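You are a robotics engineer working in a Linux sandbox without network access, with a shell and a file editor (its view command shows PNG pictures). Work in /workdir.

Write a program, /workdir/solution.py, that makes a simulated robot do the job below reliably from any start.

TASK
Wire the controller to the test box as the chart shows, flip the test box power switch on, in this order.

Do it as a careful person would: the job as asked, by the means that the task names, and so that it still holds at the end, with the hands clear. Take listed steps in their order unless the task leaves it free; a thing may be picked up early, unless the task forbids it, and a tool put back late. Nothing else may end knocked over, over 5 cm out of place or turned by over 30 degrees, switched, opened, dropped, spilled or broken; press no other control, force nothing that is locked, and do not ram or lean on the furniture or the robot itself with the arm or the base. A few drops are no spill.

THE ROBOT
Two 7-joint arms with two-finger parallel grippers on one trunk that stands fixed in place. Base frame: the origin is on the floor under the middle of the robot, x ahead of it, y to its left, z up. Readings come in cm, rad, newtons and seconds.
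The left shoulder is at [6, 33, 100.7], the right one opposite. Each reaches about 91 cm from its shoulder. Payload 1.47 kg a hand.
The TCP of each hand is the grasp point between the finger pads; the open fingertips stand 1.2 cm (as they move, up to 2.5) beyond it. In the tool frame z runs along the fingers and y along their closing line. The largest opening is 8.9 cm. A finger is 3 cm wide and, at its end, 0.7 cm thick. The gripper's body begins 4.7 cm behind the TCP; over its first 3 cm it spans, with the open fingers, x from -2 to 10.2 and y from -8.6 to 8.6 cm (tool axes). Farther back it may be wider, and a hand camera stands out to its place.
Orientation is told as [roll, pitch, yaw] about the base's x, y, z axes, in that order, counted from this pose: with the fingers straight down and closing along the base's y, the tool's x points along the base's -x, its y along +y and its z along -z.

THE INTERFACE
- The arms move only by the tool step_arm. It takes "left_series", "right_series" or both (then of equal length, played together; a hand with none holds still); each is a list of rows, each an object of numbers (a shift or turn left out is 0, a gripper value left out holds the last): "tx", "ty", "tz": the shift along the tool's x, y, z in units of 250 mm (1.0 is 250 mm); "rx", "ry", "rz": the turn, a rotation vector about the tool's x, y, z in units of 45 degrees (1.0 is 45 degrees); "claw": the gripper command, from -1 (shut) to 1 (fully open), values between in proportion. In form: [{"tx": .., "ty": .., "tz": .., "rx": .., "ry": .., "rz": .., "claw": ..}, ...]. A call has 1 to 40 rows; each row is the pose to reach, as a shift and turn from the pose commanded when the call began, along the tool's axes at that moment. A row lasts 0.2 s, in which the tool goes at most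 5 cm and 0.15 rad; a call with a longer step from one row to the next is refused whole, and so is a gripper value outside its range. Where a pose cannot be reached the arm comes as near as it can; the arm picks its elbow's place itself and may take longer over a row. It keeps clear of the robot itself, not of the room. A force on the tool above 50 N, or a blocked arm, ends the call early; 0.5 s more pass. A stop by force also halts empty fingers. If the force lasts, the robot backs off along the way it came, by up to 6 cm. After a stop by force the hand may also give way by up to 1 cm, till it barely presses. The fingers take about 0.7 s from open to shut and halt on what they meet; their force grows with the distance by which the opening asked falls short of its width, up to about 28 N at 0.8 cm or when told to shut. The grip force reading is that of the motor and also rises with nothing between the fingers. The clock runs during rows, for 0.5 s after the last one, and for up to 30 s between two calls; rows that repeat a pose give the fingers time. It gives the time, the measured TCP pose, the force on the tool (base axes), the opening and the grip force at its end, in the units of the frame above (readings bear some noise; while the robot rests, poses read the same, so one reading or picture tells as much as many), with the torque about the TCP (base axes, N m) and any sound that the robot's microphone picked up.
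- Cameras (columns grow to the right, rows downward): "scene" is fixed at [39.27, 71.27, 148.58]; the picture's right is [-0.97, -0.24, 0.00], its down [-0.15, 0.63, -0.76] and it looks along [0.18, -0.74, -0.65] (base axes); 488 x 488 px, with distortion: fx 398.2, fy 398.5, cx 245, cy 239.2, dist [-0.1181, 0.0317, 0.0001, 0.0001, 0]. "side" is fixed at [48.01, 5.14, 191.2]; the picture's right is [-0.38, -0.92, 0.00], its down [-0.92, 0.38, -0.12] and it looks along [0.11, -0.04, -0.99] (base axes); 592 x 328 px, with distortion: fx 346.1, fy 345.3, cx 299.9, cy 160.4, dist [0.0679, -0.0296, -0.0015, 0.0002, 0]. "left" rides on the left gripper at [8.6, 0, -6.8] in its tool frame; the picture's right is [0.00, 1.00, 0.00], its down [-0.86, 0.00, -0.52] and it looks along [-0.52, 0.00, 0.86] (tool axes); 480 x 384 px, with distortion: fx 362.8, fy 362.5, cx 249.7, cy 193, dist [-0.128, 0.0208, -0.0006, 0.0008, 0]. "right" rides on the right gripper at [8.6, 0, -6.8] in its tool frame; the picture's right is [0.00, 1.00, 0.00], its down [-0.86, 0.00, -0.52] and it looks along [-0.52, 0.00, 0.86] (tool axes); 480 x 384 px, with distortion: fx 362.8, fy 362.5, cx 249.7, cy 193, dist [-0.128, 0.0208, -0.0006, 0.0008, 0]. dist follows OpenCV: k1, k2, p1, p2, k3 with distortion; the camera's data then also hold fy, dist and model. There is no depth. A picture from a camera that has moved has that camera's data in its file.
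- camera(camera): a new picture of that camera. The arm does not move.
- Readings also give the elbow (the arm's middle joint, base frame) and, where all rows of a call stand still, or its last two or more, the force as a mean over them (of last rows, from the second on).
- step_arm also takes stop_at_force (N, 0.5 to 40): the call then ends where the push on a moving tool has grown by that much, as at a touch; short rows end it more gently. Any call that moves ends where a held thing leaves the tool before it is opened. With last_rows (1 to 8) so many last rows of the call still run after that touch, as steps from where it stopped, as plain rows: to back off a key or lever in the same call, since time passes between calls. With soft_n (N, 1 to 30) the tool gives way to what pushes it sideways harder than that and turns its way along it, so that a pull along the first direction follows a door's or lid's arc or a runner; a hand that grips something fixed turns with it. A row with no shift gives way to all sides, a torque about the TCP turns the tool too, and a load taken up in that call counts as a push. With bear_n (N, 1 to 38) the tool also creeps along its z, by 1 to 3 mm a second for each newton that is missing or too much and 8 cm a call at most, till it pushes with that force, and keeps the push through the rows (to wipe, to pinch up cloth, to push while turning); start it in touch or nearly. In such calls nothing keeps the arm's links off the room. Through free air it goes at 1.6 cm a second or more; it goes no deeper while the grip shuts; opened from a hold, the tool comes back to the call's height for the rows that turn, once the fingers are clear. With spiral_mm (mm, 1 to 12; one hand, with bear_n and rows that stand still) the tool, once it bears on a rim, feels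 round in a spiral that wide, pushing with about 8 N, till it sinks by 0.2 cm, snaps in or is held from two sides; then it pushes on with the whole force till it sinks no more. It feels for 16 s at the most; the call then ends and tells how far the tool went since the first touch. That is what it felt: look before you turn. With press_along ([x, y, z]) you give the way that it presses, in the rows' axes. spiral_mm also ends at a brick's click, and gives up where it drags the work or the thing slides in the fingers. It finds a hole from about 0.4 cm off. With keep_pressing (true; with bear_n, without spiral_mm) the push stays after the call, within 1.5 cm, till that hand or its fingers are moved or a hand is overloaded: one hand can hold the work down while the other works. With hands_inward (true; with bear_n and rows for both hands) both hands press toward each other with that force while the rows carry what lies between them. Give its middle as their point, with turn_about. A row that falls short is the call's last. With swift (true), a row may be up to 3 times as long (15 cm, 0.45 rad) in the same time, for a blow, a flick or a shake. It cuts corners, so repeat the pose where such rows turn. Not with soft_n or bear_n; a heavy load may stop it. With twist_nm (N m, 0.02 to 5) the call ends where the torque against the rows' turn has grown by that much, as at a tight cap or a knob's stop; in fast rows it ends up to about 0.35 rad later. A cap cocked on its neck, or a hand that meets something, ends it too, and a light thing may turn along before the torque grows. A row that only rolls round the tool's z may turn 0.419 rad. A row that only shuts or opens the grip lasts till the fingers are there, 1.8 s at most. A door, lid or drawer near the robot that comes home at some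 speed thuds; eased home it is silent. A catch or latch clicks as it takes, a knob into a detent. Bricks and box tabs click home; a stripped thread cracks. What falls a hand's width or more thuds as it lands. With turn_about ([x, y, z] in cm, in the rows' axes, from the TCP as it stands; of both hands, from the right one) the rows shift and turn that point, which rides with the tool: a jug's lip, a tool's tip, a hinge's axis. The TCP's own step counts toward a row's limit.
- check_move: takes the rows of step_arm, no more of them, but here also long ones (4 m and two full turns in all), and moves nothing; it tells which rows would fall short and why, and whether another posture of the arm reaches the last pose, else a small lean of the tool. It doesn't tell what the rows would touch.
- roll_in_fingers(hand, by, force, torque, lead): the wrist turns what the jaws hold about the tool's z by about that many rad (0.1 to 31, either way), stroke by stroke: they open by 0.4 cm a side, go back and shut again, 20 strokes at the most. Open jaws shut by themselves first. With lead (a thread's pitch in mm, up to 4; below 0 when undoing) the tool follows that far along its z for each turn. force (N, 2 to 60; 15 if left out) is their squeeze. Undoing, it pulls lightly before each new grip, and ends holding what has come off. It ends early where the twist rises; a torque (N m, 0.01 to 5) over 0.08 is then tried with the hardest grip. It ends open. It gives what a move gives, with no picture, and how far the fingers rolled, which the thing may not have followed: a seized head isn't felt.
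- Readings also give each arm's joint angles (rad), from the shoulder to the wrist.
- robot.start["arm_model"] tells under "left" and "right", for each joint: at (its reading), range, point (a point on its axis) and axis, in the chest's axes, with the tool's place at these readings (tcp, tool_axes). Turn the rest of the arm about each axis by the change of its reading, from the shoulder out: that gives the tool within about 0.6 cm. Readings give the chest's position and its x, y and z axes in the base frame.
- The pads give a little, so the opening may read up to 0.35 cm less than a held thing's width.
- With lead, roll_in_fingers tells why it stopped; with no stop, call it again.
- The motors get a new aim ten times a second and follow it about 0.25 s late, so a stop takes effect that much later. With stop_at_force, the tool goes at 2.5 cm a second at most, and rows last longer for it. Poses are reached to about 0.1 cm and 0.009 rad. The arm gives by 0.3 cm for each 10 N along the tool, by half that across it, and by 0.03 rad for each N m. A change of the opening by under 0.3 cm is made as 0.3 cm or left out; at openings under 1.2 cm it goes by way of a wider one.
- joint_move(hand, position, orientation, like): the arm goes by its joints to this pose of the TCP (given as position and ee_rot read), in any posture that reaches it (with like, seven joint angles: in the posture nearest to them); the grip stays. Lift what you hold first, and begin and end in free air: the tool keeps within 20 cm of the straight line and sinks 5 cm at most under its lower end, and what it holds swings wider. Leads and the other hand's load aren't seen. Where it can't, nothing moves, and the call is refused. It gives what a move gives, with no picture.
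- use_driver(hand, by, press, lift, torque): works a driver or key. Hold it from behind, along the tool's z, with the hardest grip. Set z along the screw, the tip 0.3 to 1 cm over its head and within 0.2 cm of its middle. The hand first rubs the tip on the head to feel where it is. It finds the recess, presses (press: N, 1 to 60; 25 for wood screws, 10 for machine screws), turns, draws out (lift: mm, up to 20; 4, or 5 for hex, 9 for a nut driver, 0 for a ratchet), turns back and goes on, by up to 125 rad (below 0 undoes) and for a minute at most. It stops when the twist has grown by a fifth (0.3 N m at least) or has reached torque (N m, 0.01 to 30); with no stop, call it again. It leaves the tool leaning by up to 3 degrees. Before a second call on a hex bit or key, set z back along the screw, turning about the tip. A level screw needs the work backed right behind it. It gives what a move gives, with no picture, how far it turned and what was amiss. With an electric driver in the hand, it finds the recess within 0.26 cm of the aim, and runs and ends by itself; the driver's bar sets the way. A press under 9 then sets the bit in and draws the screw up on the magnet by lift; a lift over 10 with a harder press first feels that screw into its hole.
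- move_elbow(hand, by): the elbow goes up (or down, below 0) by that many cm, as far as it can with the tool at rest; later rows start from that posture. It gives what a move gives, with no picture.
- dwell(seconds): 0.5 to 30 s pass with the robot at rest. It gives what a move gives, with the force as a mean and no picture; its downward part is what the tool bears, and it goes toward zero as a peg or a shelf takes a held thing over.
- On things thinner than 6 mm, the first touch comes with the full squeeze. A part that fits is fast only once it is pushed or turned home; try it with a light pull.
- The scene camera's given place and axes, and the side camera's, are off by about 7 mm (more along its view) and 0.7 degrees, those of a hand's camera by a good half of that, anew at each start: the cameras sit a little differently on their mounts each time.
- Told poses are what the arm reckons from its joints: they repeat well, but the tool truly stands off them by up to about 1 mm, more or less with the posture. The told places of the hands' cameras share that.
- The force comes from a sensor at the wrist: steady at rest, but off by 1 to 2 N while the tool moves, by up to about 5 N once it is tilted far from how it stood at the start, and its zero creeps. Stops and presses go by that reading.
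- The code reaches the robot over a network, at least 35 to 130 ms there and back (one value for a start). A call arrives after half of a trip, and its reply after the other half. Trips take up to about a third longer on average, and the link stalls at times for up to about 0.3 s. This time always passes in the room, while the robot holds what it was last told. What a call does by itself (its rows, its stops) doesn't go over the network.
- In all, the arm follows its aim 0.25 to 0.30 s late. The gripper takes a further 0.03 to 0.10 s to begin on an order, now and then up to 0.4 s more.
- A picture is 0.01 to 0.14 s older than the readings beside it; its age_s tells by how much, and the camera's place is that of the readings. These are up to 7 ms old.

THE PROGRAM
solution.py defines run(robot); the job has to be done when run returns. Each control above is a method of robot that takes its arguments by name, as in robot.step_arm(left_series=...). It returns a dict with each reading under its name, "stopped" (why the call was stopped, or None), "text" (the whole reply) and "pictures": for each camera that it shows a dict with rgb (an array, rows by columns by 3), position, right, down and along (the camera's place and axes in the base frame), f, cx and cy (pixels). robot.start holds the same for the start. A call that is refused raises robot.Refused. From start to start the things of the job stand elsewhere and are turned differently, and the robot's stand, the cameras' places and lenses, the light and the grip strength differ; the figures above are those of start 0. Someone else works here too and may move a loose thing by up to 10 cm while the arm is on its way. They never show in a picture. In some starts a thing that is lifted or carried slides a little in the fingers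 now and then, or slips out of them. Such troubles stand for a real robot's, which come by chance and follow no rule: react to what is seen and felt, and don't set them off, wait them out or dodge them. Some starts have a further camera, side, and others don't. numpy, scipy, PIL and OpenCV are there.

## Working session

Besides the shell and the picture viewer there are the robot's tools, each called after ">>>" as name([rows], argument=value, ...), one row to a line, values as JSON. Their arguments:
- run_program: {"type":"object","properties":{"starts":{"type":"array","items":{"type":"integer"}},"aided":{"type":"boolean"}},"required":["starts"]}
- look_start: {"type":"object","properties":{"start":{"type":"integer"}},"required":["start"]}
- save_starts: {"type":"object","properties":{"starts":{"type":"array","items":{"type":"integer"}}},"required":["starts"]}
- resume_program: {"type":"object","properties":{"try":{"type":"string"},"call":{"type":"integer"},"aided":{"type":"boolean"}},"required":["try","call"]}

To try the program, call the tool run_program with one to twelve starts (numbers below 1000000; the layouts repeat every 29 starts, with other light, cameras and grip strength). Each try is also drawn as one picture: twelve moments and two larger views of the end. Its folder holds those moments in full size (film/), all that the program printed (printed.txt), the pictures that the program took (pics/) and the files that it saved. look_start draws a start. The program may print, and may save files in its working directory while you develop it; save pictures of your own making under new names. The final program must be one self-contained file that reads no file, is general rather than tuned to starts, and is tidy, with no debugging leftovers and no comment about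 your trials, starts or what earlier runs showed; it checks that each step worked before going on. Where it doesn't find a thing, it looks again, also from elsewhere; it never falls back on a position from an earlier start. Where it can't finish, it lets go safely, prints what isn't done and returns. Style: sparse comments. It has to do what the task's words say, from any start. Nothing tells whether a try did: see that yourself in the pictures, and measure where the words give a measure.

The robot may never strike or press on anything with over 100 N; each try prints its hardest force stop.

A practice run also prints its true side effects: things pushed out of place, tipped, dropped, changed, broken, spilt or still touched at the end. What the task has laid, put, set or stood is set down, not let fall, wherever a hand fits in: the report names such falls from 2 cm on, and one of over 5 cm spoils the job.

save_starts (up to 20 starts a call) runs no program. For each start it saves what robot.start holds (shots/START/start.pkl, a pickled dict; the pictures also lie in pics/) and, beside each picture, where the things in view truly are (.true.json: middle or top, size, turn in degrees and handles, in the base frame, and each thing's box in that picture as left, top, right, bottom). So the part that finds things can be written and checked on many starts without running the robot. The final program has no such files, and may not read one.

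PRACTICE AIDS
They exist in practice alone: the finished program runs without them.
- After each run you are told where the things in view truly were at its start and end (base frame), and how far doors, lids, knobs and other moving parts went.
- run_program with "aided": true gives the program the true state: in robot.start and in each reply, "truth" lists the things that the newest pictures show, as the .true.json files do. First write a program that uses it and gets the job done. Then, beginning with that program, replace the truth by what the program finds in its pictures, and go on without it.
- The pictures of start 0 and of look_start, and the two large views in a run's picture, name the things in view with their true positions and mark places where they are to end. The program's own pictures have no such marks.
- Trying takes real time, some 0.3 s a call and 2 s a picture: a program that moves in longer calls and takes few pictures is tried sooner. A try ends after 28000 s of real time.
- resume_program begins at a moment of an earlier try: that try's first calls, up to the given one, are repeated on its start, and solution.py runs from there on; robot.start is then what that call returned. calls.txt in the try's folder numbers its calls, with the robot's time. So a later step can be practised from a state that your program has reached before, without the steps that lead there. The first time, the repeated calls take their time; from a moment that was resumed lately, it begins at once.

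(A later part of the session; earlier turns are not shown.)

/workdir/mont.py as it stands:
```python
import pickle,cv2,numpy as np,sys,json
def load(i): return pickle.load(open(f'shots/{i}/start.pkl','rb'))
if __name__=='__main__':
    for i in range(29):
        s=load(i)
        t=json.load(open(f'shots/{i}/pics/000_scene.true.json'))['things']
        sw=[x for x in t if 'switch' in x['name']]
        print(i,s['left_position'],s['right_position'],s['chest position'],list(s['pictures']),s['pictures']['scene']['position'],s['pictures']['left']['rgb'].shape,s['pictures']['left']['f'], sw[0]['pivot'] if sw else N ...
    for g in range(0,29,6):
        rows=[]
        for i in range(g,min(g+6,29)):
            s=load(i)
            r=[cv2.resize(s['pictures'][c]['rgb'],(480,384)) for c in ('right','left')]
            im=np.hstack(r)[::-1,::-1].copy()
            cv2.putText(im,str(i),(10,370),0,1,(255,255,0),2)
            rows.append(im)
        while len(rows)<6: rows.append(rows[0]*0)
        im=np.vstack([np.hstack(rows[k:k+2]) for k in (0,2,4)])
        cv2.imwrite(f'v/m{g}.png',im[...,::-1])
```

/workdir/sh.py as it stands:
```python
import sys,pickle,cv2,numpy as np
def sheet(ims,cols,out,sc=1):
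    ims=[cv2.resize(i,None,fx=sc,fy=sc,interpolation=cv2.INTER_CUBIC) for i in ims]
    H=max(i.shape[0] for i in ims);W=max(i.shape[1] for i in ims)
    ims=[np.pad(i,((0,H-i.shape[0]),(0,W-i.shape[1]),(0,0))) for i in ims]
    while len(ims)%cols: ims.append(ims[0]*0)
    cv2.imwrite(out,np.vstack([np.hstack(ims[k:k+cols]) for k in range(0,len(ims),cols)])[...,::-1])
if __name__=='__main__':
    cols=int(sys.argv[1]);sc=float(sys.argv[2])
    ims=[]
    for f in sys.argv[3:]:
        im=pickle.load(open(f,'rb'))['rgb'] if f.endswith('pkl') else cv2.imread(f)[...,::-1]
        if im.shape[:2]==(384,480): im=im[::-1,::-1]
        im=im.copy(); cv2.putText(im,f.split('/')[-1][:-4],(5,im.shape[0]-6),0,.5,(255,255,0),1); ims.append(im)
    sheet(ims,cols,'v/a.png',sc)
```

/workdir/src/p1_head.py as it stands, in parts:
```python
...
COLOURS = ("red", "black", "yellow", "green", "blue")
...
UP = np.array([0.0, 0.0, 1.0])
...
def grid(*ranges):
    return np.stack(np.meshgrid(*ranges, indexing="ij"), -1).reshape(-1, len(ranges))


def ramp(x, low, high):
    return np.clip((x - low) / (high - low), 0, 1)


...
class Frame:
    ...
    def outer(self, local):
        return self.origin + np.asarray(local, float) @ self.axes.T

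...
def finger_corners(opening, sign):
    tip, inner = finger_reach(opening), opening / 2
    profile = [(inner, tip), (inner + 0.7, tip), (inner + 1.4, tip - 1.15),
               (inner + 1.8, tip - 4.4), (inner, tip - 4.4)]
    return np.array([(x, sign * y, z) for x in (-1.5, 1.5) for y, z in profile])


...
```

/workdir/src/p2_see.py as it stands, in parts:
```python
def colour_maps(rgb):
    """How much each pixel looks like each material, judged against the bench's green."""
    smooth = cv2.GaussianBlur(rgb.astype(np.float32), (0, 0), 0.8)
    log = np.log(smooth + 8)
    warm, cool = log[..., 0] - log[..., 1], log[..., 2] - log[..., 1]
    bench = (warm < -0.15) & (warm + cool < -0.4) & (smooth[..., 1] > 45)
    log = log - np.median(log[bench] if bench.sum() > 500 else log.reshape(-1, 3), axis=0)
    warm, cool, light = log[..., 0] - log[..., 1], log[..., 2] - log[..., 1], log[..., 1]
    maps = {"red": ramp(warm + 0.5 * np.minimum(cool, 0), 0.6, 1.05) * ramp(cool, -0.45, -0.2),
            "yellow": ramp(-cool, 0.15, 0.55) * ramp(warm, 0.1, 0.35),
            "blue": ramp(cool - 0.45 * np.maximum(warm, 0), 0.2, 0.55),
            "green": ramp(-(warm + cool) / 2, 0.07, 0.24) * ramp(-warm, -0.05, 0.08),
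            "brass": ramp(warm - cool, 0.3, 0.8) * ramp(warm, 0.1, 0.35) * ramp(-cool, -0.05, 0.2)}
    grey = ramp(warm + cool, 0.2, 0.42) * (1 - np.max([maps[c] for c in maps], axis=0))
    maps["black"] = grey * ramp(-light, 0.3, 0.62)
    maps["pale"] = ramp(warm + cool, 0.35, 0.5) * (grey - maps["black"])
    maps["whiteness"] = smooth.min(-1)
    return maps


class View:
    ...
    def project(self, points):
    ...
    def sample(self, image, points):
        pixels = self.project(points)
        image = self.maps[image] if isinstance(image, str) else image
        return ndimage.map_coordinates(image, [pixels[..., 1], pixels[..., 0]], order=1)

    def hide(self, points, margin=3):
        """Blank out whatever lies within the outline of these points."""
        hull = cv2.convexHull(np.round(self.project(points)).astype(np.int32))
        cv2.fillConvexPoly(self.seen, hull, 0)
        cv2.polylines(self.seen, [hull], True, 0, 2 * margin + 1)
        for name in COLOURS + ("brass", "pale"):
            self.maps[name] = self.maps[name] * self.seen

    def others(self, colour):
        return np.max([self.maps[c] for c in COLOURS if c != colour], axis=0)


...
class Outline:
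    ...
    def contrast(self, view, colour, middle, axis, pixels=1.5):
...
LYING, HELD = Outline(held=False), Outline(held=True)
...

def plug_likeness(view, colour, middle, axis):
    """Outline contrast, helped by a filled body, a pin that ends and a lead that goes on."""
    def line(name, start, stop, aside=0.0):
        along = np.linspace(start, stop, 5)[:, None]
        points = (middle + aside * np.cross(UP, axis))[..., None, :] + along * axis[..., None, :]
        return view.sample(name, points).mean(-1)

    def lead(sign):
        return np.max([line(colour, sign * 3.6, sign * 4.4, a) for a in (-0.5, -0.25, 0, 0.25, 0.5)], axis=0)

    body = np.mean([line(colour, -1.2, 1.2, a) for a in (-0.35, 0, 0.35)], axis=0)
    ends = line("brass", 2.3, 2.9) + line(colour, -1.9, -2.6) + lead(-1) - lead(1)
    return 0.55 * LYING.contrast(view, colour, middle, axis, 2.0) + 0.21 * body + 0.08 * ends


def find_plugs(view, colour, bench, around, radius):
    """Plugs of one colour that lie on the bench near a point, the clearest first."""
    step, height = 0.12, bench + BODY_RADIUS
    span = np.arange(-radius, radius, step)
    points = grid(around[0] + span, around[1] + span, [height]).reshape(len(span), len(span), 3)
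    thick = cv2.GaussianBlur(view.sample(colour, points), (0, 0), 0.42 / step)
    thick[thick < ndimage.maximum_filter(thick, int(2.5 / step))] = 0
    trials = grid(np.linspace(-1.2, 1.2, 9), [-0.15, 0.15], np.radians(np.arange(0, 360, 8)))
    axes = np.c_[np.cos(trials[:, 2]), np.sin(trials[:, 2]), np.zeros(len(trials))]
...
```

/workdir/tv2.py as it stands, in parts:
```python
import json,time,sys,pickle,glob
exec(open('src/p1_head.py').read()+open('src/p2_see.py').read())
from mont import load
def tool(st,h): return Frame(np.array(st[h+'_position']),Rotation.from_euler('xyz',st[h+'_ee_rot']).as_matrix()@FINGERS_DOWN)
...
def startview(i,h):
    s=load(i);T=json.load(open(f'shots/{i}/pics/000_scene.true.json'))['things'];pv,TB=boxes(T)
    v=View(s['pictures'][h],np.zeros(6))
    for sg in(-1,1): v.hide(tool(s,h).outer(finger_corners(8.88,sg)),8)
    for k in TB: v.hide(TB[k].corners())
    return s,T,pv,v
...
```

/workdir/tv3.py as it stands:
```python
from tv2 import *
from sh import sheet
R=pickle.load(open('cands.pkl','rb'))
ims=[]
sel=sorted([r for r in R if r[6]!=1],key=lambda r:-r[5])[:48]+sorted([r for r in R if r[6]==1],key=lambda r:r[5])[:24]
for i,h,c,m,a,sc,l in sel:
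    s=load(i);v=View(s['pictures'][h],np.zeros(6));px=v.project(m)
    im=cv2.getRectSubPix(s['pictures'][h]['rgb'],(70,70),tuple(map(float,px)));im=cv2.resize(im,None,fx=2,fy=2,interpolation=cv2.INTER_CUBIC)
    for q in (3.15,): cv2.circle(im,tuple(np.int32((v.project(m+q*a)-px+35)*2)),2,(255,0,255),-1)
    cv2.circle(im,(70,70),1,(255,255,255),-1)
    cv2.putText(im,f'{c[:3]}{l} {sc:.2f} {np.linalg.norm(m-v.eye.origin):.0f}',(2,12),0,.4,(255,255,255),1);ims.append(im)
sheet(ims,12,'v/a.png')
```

View /workdir/v/a.png

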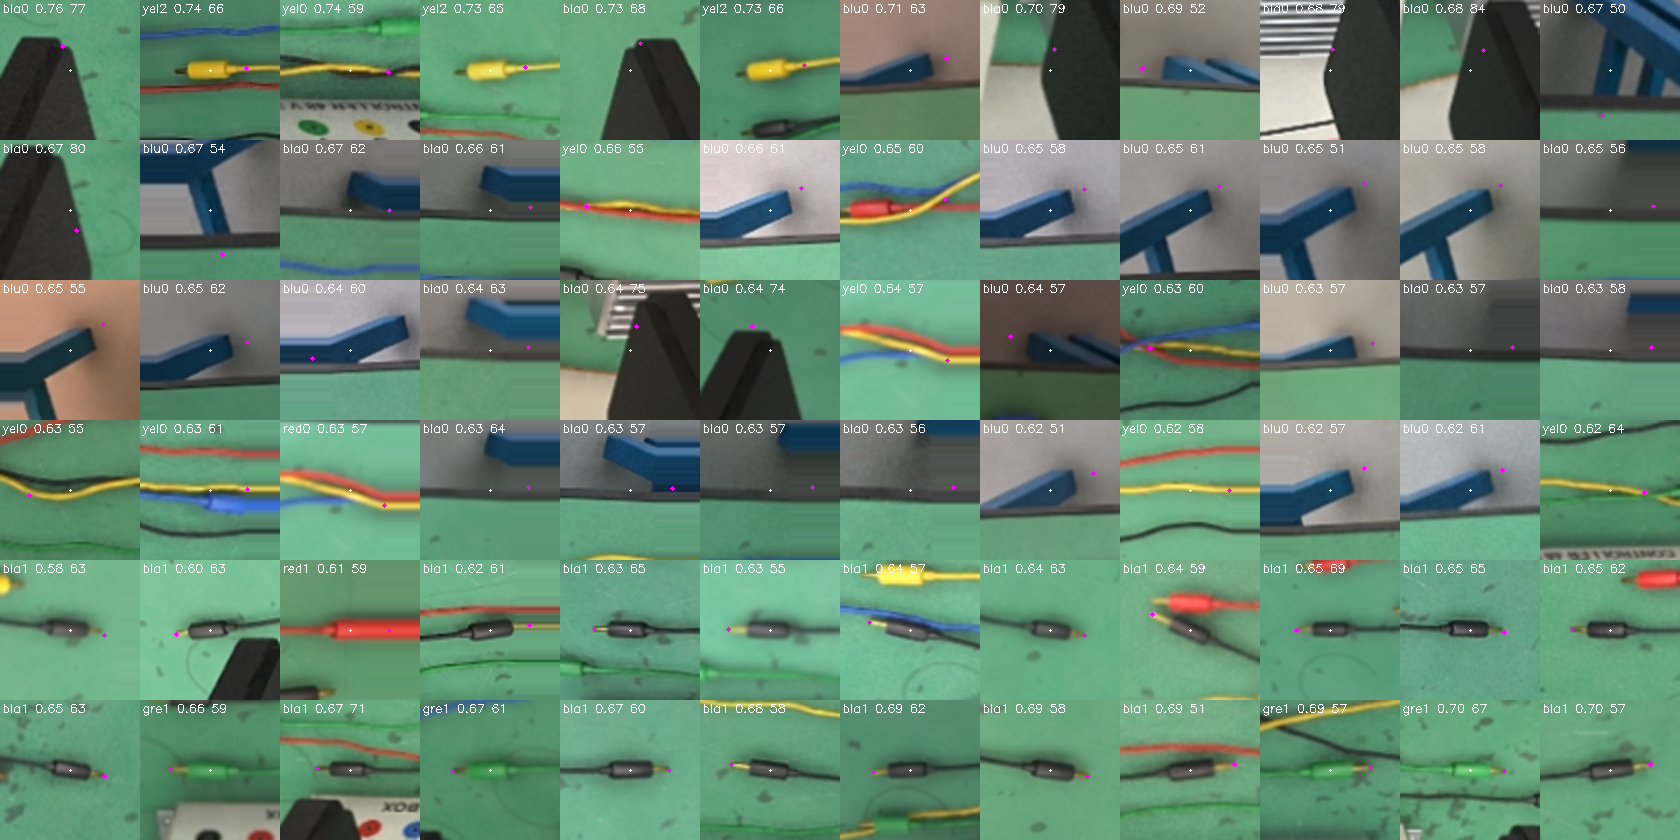

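```bash
cd /workdir && python3 - <<'EOF'
s=open('src/p2_see.py').read()
a=s.index('def plug_likeness');b=s.index('def find_plugs')
s=s[:a]+'''def plug_likeness(view, colour, middle, axis):
    """A plug has a sharp outline, is wider than both its ends, and has a lead at one end only."""
    aside = np.cross(UP, axis)

    def strip(name, start, stop, half):
        spots = grid(np.linspace(start, stop, 3), np.linspace(-half, half, 9))
        points = middle[..., None, :] + spots[:, :1] * axis[..., None, :] + spots[:, 1:] * aside[..., None, :]
        return view.sample(name, points).reshape(*points.shape[:-2], 3, 9).mean(-2)

    def width(start, stop):
        return 1.8 * strip(colour, start, stop, 0.8).mean(-1)

    body = np.minimum(width(-1.1, -0.3), width(0.3, 1.1))
    shoulders = body - np.maximum(width(2.2, 2.9), width(-2.4, -3.2))
    lead = strip(colour, -3.7, -4.5, 0.7).max(-1) - strip(colour, 3.8, 4.6, 0.7).max(-1)
    pin = strip("brass", 2.2, 2.8, 0.3).max(-1)
    shape = 0.6 * LYING.contrast(view, colour, middle, axis, 2.0) + 0.25 * ramp(body, 0.5, 1.2)
    return (shape + 0.12 * pin + 0.15 * lead) * (0.3 + 0.7 * ramp(shoulders, 0.05, 0.45))


'''+s[b:]
s=s.replace('''    maps["whiteness"] = smooth.min(-1)
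''','''    maps["bench"] = np.float32(bench) * (1 - np.max([maps[c] for c in maps], axis=0))
    maps["whiteness"] = smooth.min(-1)
''')
a=s.index('    def hide(self');b=s.index('    def others')
s=s[:a]+'''    def keep(self, mask):
        self.seen = self.seen * mask
        for name in COLOURS + ("brass", "pale", "bench"):
            self.maps[name] = self.maps[name] * mask

    def hide(self, points, margin=3):
        """Blank out whatever lies within the outline of these points."""
        hull = cv2.convexHull(np.round(self.project(points)).astype(np.int32))
        mask = cv2.fillConvexPoly(np.ones_like(self.seen), hull, 0)
        self.keep(cv2.polylines(mask, [hull], True, 0, 2 * margin + 1))

    def keep_to_bench(self):
        patches = cv2.findNonZero(cv2.erode(np.uint8(self.maps["bench"] > 0.6), np.ones((5, 5), np.uint8)))
        if patches is not None:
            self.keep(cv2.fillConvexPoly(np.zeros_like(self.seen), cv2.convexHull(patches), 1))

'''+s[b:]
open('src/p2_see.py','w').write(s)
s=open('tv2.py').read()
s=s.replace("    for sg in(-1,1): v.hide(tool(s,h).outer(finger_corners(8.88,sg)),8)","    v.keep_to_bench()\n    for sg in(-1,1): v.hide(tool(s,h).outer(finger_corners(8.88,sg)),25)")
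open('tv2.py','w').write(s)
EOF
time python3 tv2.py; python3 tv3.py
```

```text
Counter({('red', 1): 63, ('blue', 1): 63, ('yellow', 1): 60, ('green', 1): 59, ('black', 1): 58, ('black', 0): 1, ('yellow', 2): 1})
real	0m30.107s
user	0m53.256s
sys	0m3.277s
```

View /workdir/v/a.png

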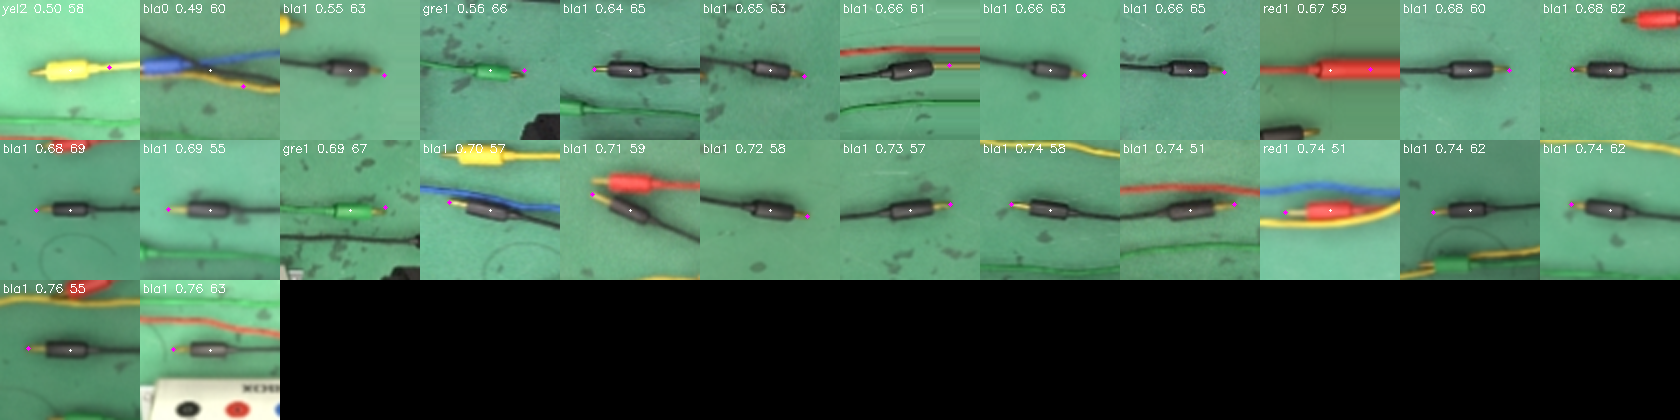

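```bash
cd /workdir && grep -h "heard" runs/*/log.txt | sed 's/.*\[\(.*\)\]$/\1/' | cut -c1-260 | sort | uniq -c | sort -rn | head -8; python3 - <<'EOF'
import pickle,glob
p=pickle.load(open(sorted(glob.glob('runs/009_start4/x_*in.pkl'))[0],'rb'))
print(p.keys(),list(p['state'].keys()))
for t in p['state']['truth'][:30]:
    if 'yellow plug' in t['name'] or 'switch' in t['name']: print(t)
EOF
ls runs; cat e6.py | head -60; python3 sh.py 3 1 runs/009_start4/x_*end.pkl runs/009_start26/x_*right_end.pkl
```

```text
      1 1.76, 0.03, 0.17]', 'heard: snap', 'stopped in row 3 (left hand): it sank and bears again, or is'
      1 1.29, 0.01, 0.04]', 'heard: snap', 'stopped in row 3 (left hand): it sank and bears again, or is'
      1 1.27, 0.01, 0.01]', 'heard: snap', 'stopped in row 3 (left hand): it sank and bears again, or is'
      1 1.26, 0.01, -0.02', 'heard: snap', 'stopped in row 3 (left hand): it sank and bears again, or is'
      1 1.23, 0.04, -0.03', 'heard: snap', 'stopped in row 3 (left hand): it sank and bears again, or is'
      1 1.23, -0.03, 0.0', 'heard: snap', 'stopped in row 3 (right hand): it sank and bears again, or i'
      1 1.21, 0.01, 0.01]', 'heard: snap', 'stopped in row 3 (left hand): it sank and bears again, or is'
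      1 1.21, 0.0, 0.01]', 'heard: snap', 'stopped in row 3 (left hand): it sank and bears again, or is'
dict_keys(['position', 'right', 'down', 'along', 'f', 'cx', 'cy', 'fy', 'dist', 'model', 'age_s', 'rgb', 'state']) ['stopped', 'text', 't', 'left_position', 'left_ee_rot', 'left_contact_force', 'left_moment', 'left_opening', 'left_grip_force', 'left_joint angles', 'left_elbow', 'right_position', 'right_ee_rot', 'right_contact_force', 'right_moment', 'right_opening', 'right_grip_force', 'right_joint angles', 'right_elbow', 'chest position', 'chest axes', 'truth', "left joints allow a turn about the tool's z of", "right joints allow a turn about the tool's z of", 'taken', 'left_mean force', 'right_mean force', 'the left tool went since the first touch', 'heard', 'stopped in row 3 (left hand)']
{'name': 'yellow plug', 'centre': [64.8, 15.0, 78.5], 'size': [1.3, 1.3, 5.6], 'yaw': 90.0, 'tilt': 89, 'foot_top_z': [77.8, 79.2]}
{'name': 'yellow plug', 'centre': [47.0, -30.1, 74.7], 'size': [1.3, 1.3, 5.6], 'yaw': 179.0, 'tilt': 90, 'foot_top_z': [74.0, 75.3]}
{'name': 'test box power switch', 'centre': [71.5, -11.0, 84.2], 'handles': [[71.5, -11.0, 84.8]], 'moves': 'turns', 'axis': [0.0, 0.0, -1.0], 'pivot': [71.5, -11.0, 83.0], 'now': 0.0, 'shut_open': [0.0, 90.0]}
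003_start0
004_start0
005_start0
006_start0
007_start0
008_start1
008_start11
008_start25
009_start11
009_start26
009_start4
def say(rep,h='right'):
    print('  ',rep['t'],rep[h+'_position'],rep[h+'_ee_rot'],rep[h+'_contact_force'],rep[h+'_moment'],rep[h+'_opening'],[l[:70] for l in rep['text'].split('\n') if not l.startswith(('left_','right','chest','t:'))])
def run(robot):
    b=B(robot);h='right'
    T0=robot.start['truth']
    pv=np.array([t for t in T0 if 'switch' in t['name']][0]['pivot'])
    b.go('left',[40,35,110],ori(20))
    az=np.arctan2(pv[1]+33,pv[0]-6)
    t=np.clip((np.hypot(pv[1]+33,pv[0]-6)-69.5)*2.3,0,20)
    T=Rot.from_rotvec(np.radians(t)*np.array([np.sin(az),-np.cos(az),0])).as_matrix()
    b.go(h,[pv[0]-15,pv[1]-5,100],ori(-10))
    b.go(h,[pv[0]-15,pv[1]-5,100],T@ori(-135),claw=2.4/4.44-1)
    c=pv+[0,0,1.7]; g=np.array([0,0,1.8])
    R=T@ori(-135)
    b.go(h,c-R@g+[0,0,5],R); b.cam(h,'k0')
    say(b.go(h,c-R@g,R,stop_at_force=6,step=.5)); b.cam(h,'k1')
    say(b.grip(h,-1))
    for a in range(10,110,10):
        R=T@ori(-135-a)
        rep=b.upd(robot.step_arm(right_series=b.rows(h,c-R@g,R,n=3),twist_nm=1.0)); say(rep)
        b.cam(h,'k2'); print([t['now'] for t in b.st['truth'] if 'switch' in t['name']])
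        if rep['stopped']: break
    b.grip(h,-.4)
    p,R=b.pose(h); b.go(h,p+[0,0,8],R);b.cam(h,'k3')
    b.go(h,[pv[0]-15,pv[1]-5,100],ori(-120))
    b.go(h,[40,-35,110],ori(-20))
    # rolled grasp of the plug nearest to a box
    P=[t for t in T0 if 'plug' in t['name'] and pv[1]-19<t['centre'][1]<pv[1]+41]
    P=max(P,key=lambda t:t['centre'][0]); print(P)
    h='left' if P['centre'][1]>pv[1]+11 else 'right'; s=1 if h=='left' else -1
    yaw=(P['yaw']-90+90)%180-90+ (0); yaw=(P['yaw']+90)%180-90+s*90
    d=np.array([np.cos(np.radians(yaw)),np.sin(np.radians(yaw)),0])
    c=np.array(P['centre'])-.5*d; c[2]=74.65
    R=Rot.from_rotvec(d*np.radians(-40)*s).as_matrix()@ori(yaw); print(R[:,2])
    b.go(h,[c[0]-12,c[1],92],ori(yaw),claw=2.2/4.44-1)
    g=np.array([0,0,2.4])
    b.go(h,c-R@g+[-2,0,6],R);b.cam(h,'r0')
    b.go(h,c-R@g+[-.3,0,1.5],R);b.cam(h,'r1')
    say(b.go(h,c-R@g+[0,0,0],R,step=.2,stop_at_force=3),h);b.cam(h,'r2')
    say(b.grip(h,-1),h);b.cam(h,'r3')
    p,R=b.pose(h)
    say(b.go(h,p+[-8,0,.5],R,step=1),h);b.cam(h,'r4')
    print([t for t in b.st['truth'] if t['name']==P['name']])
```

View /workdir/v/a.png

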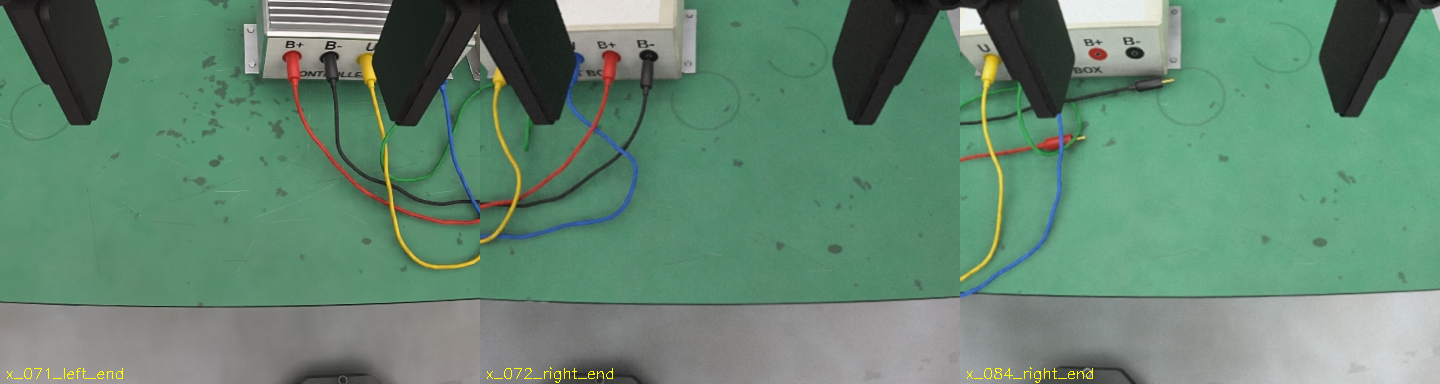

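```bash
cd /workdir && ls runs/008_start1 | head -30 | tr '\n' ' '; python3 sh.py 3 1 $(ls runs/008_start1/*k0* runs/008_start1/*k3* runs/008_start11/*k0* runs/008_start25/*k0* runs/008_start25/*k3*) runs/008_start11/pics/$(ls runs/008_start11/pics | grep png | grep right | head -1); grep -h -o "joints allow.*" runs/009_start4/log.txt | head -2; python3 - <<'EOF'
import pickle,glob
p=pickle.load(open(sorted(glob.glob('runs/009_start4/x_*in.pkl'))[0],'rb'))['state']
print({k:p[k] for k in ('heard','the left tool went since the first touch',"left joints allow a turn about the tool's z of",'stopped','left_mean force')})
EOF
```

```text
calls.txt film film.png pics printed.txt solution.py x_k0.pkl x_k1.pkl x_k2.pkl x_k3.pkl x_r0.pkl x_r1.pkl x_r2.pkl x_r3.pkl x_r4.pkl {'heard': 'snap', 'the left tool went since the first touch': [1.76, 0.03, 0.17], "left joints allow a turn about the tool's z of": [0.698, -6.283], 'stopped': None, 'left_mean force': [-10.77, 1.08, 2.62]}
```

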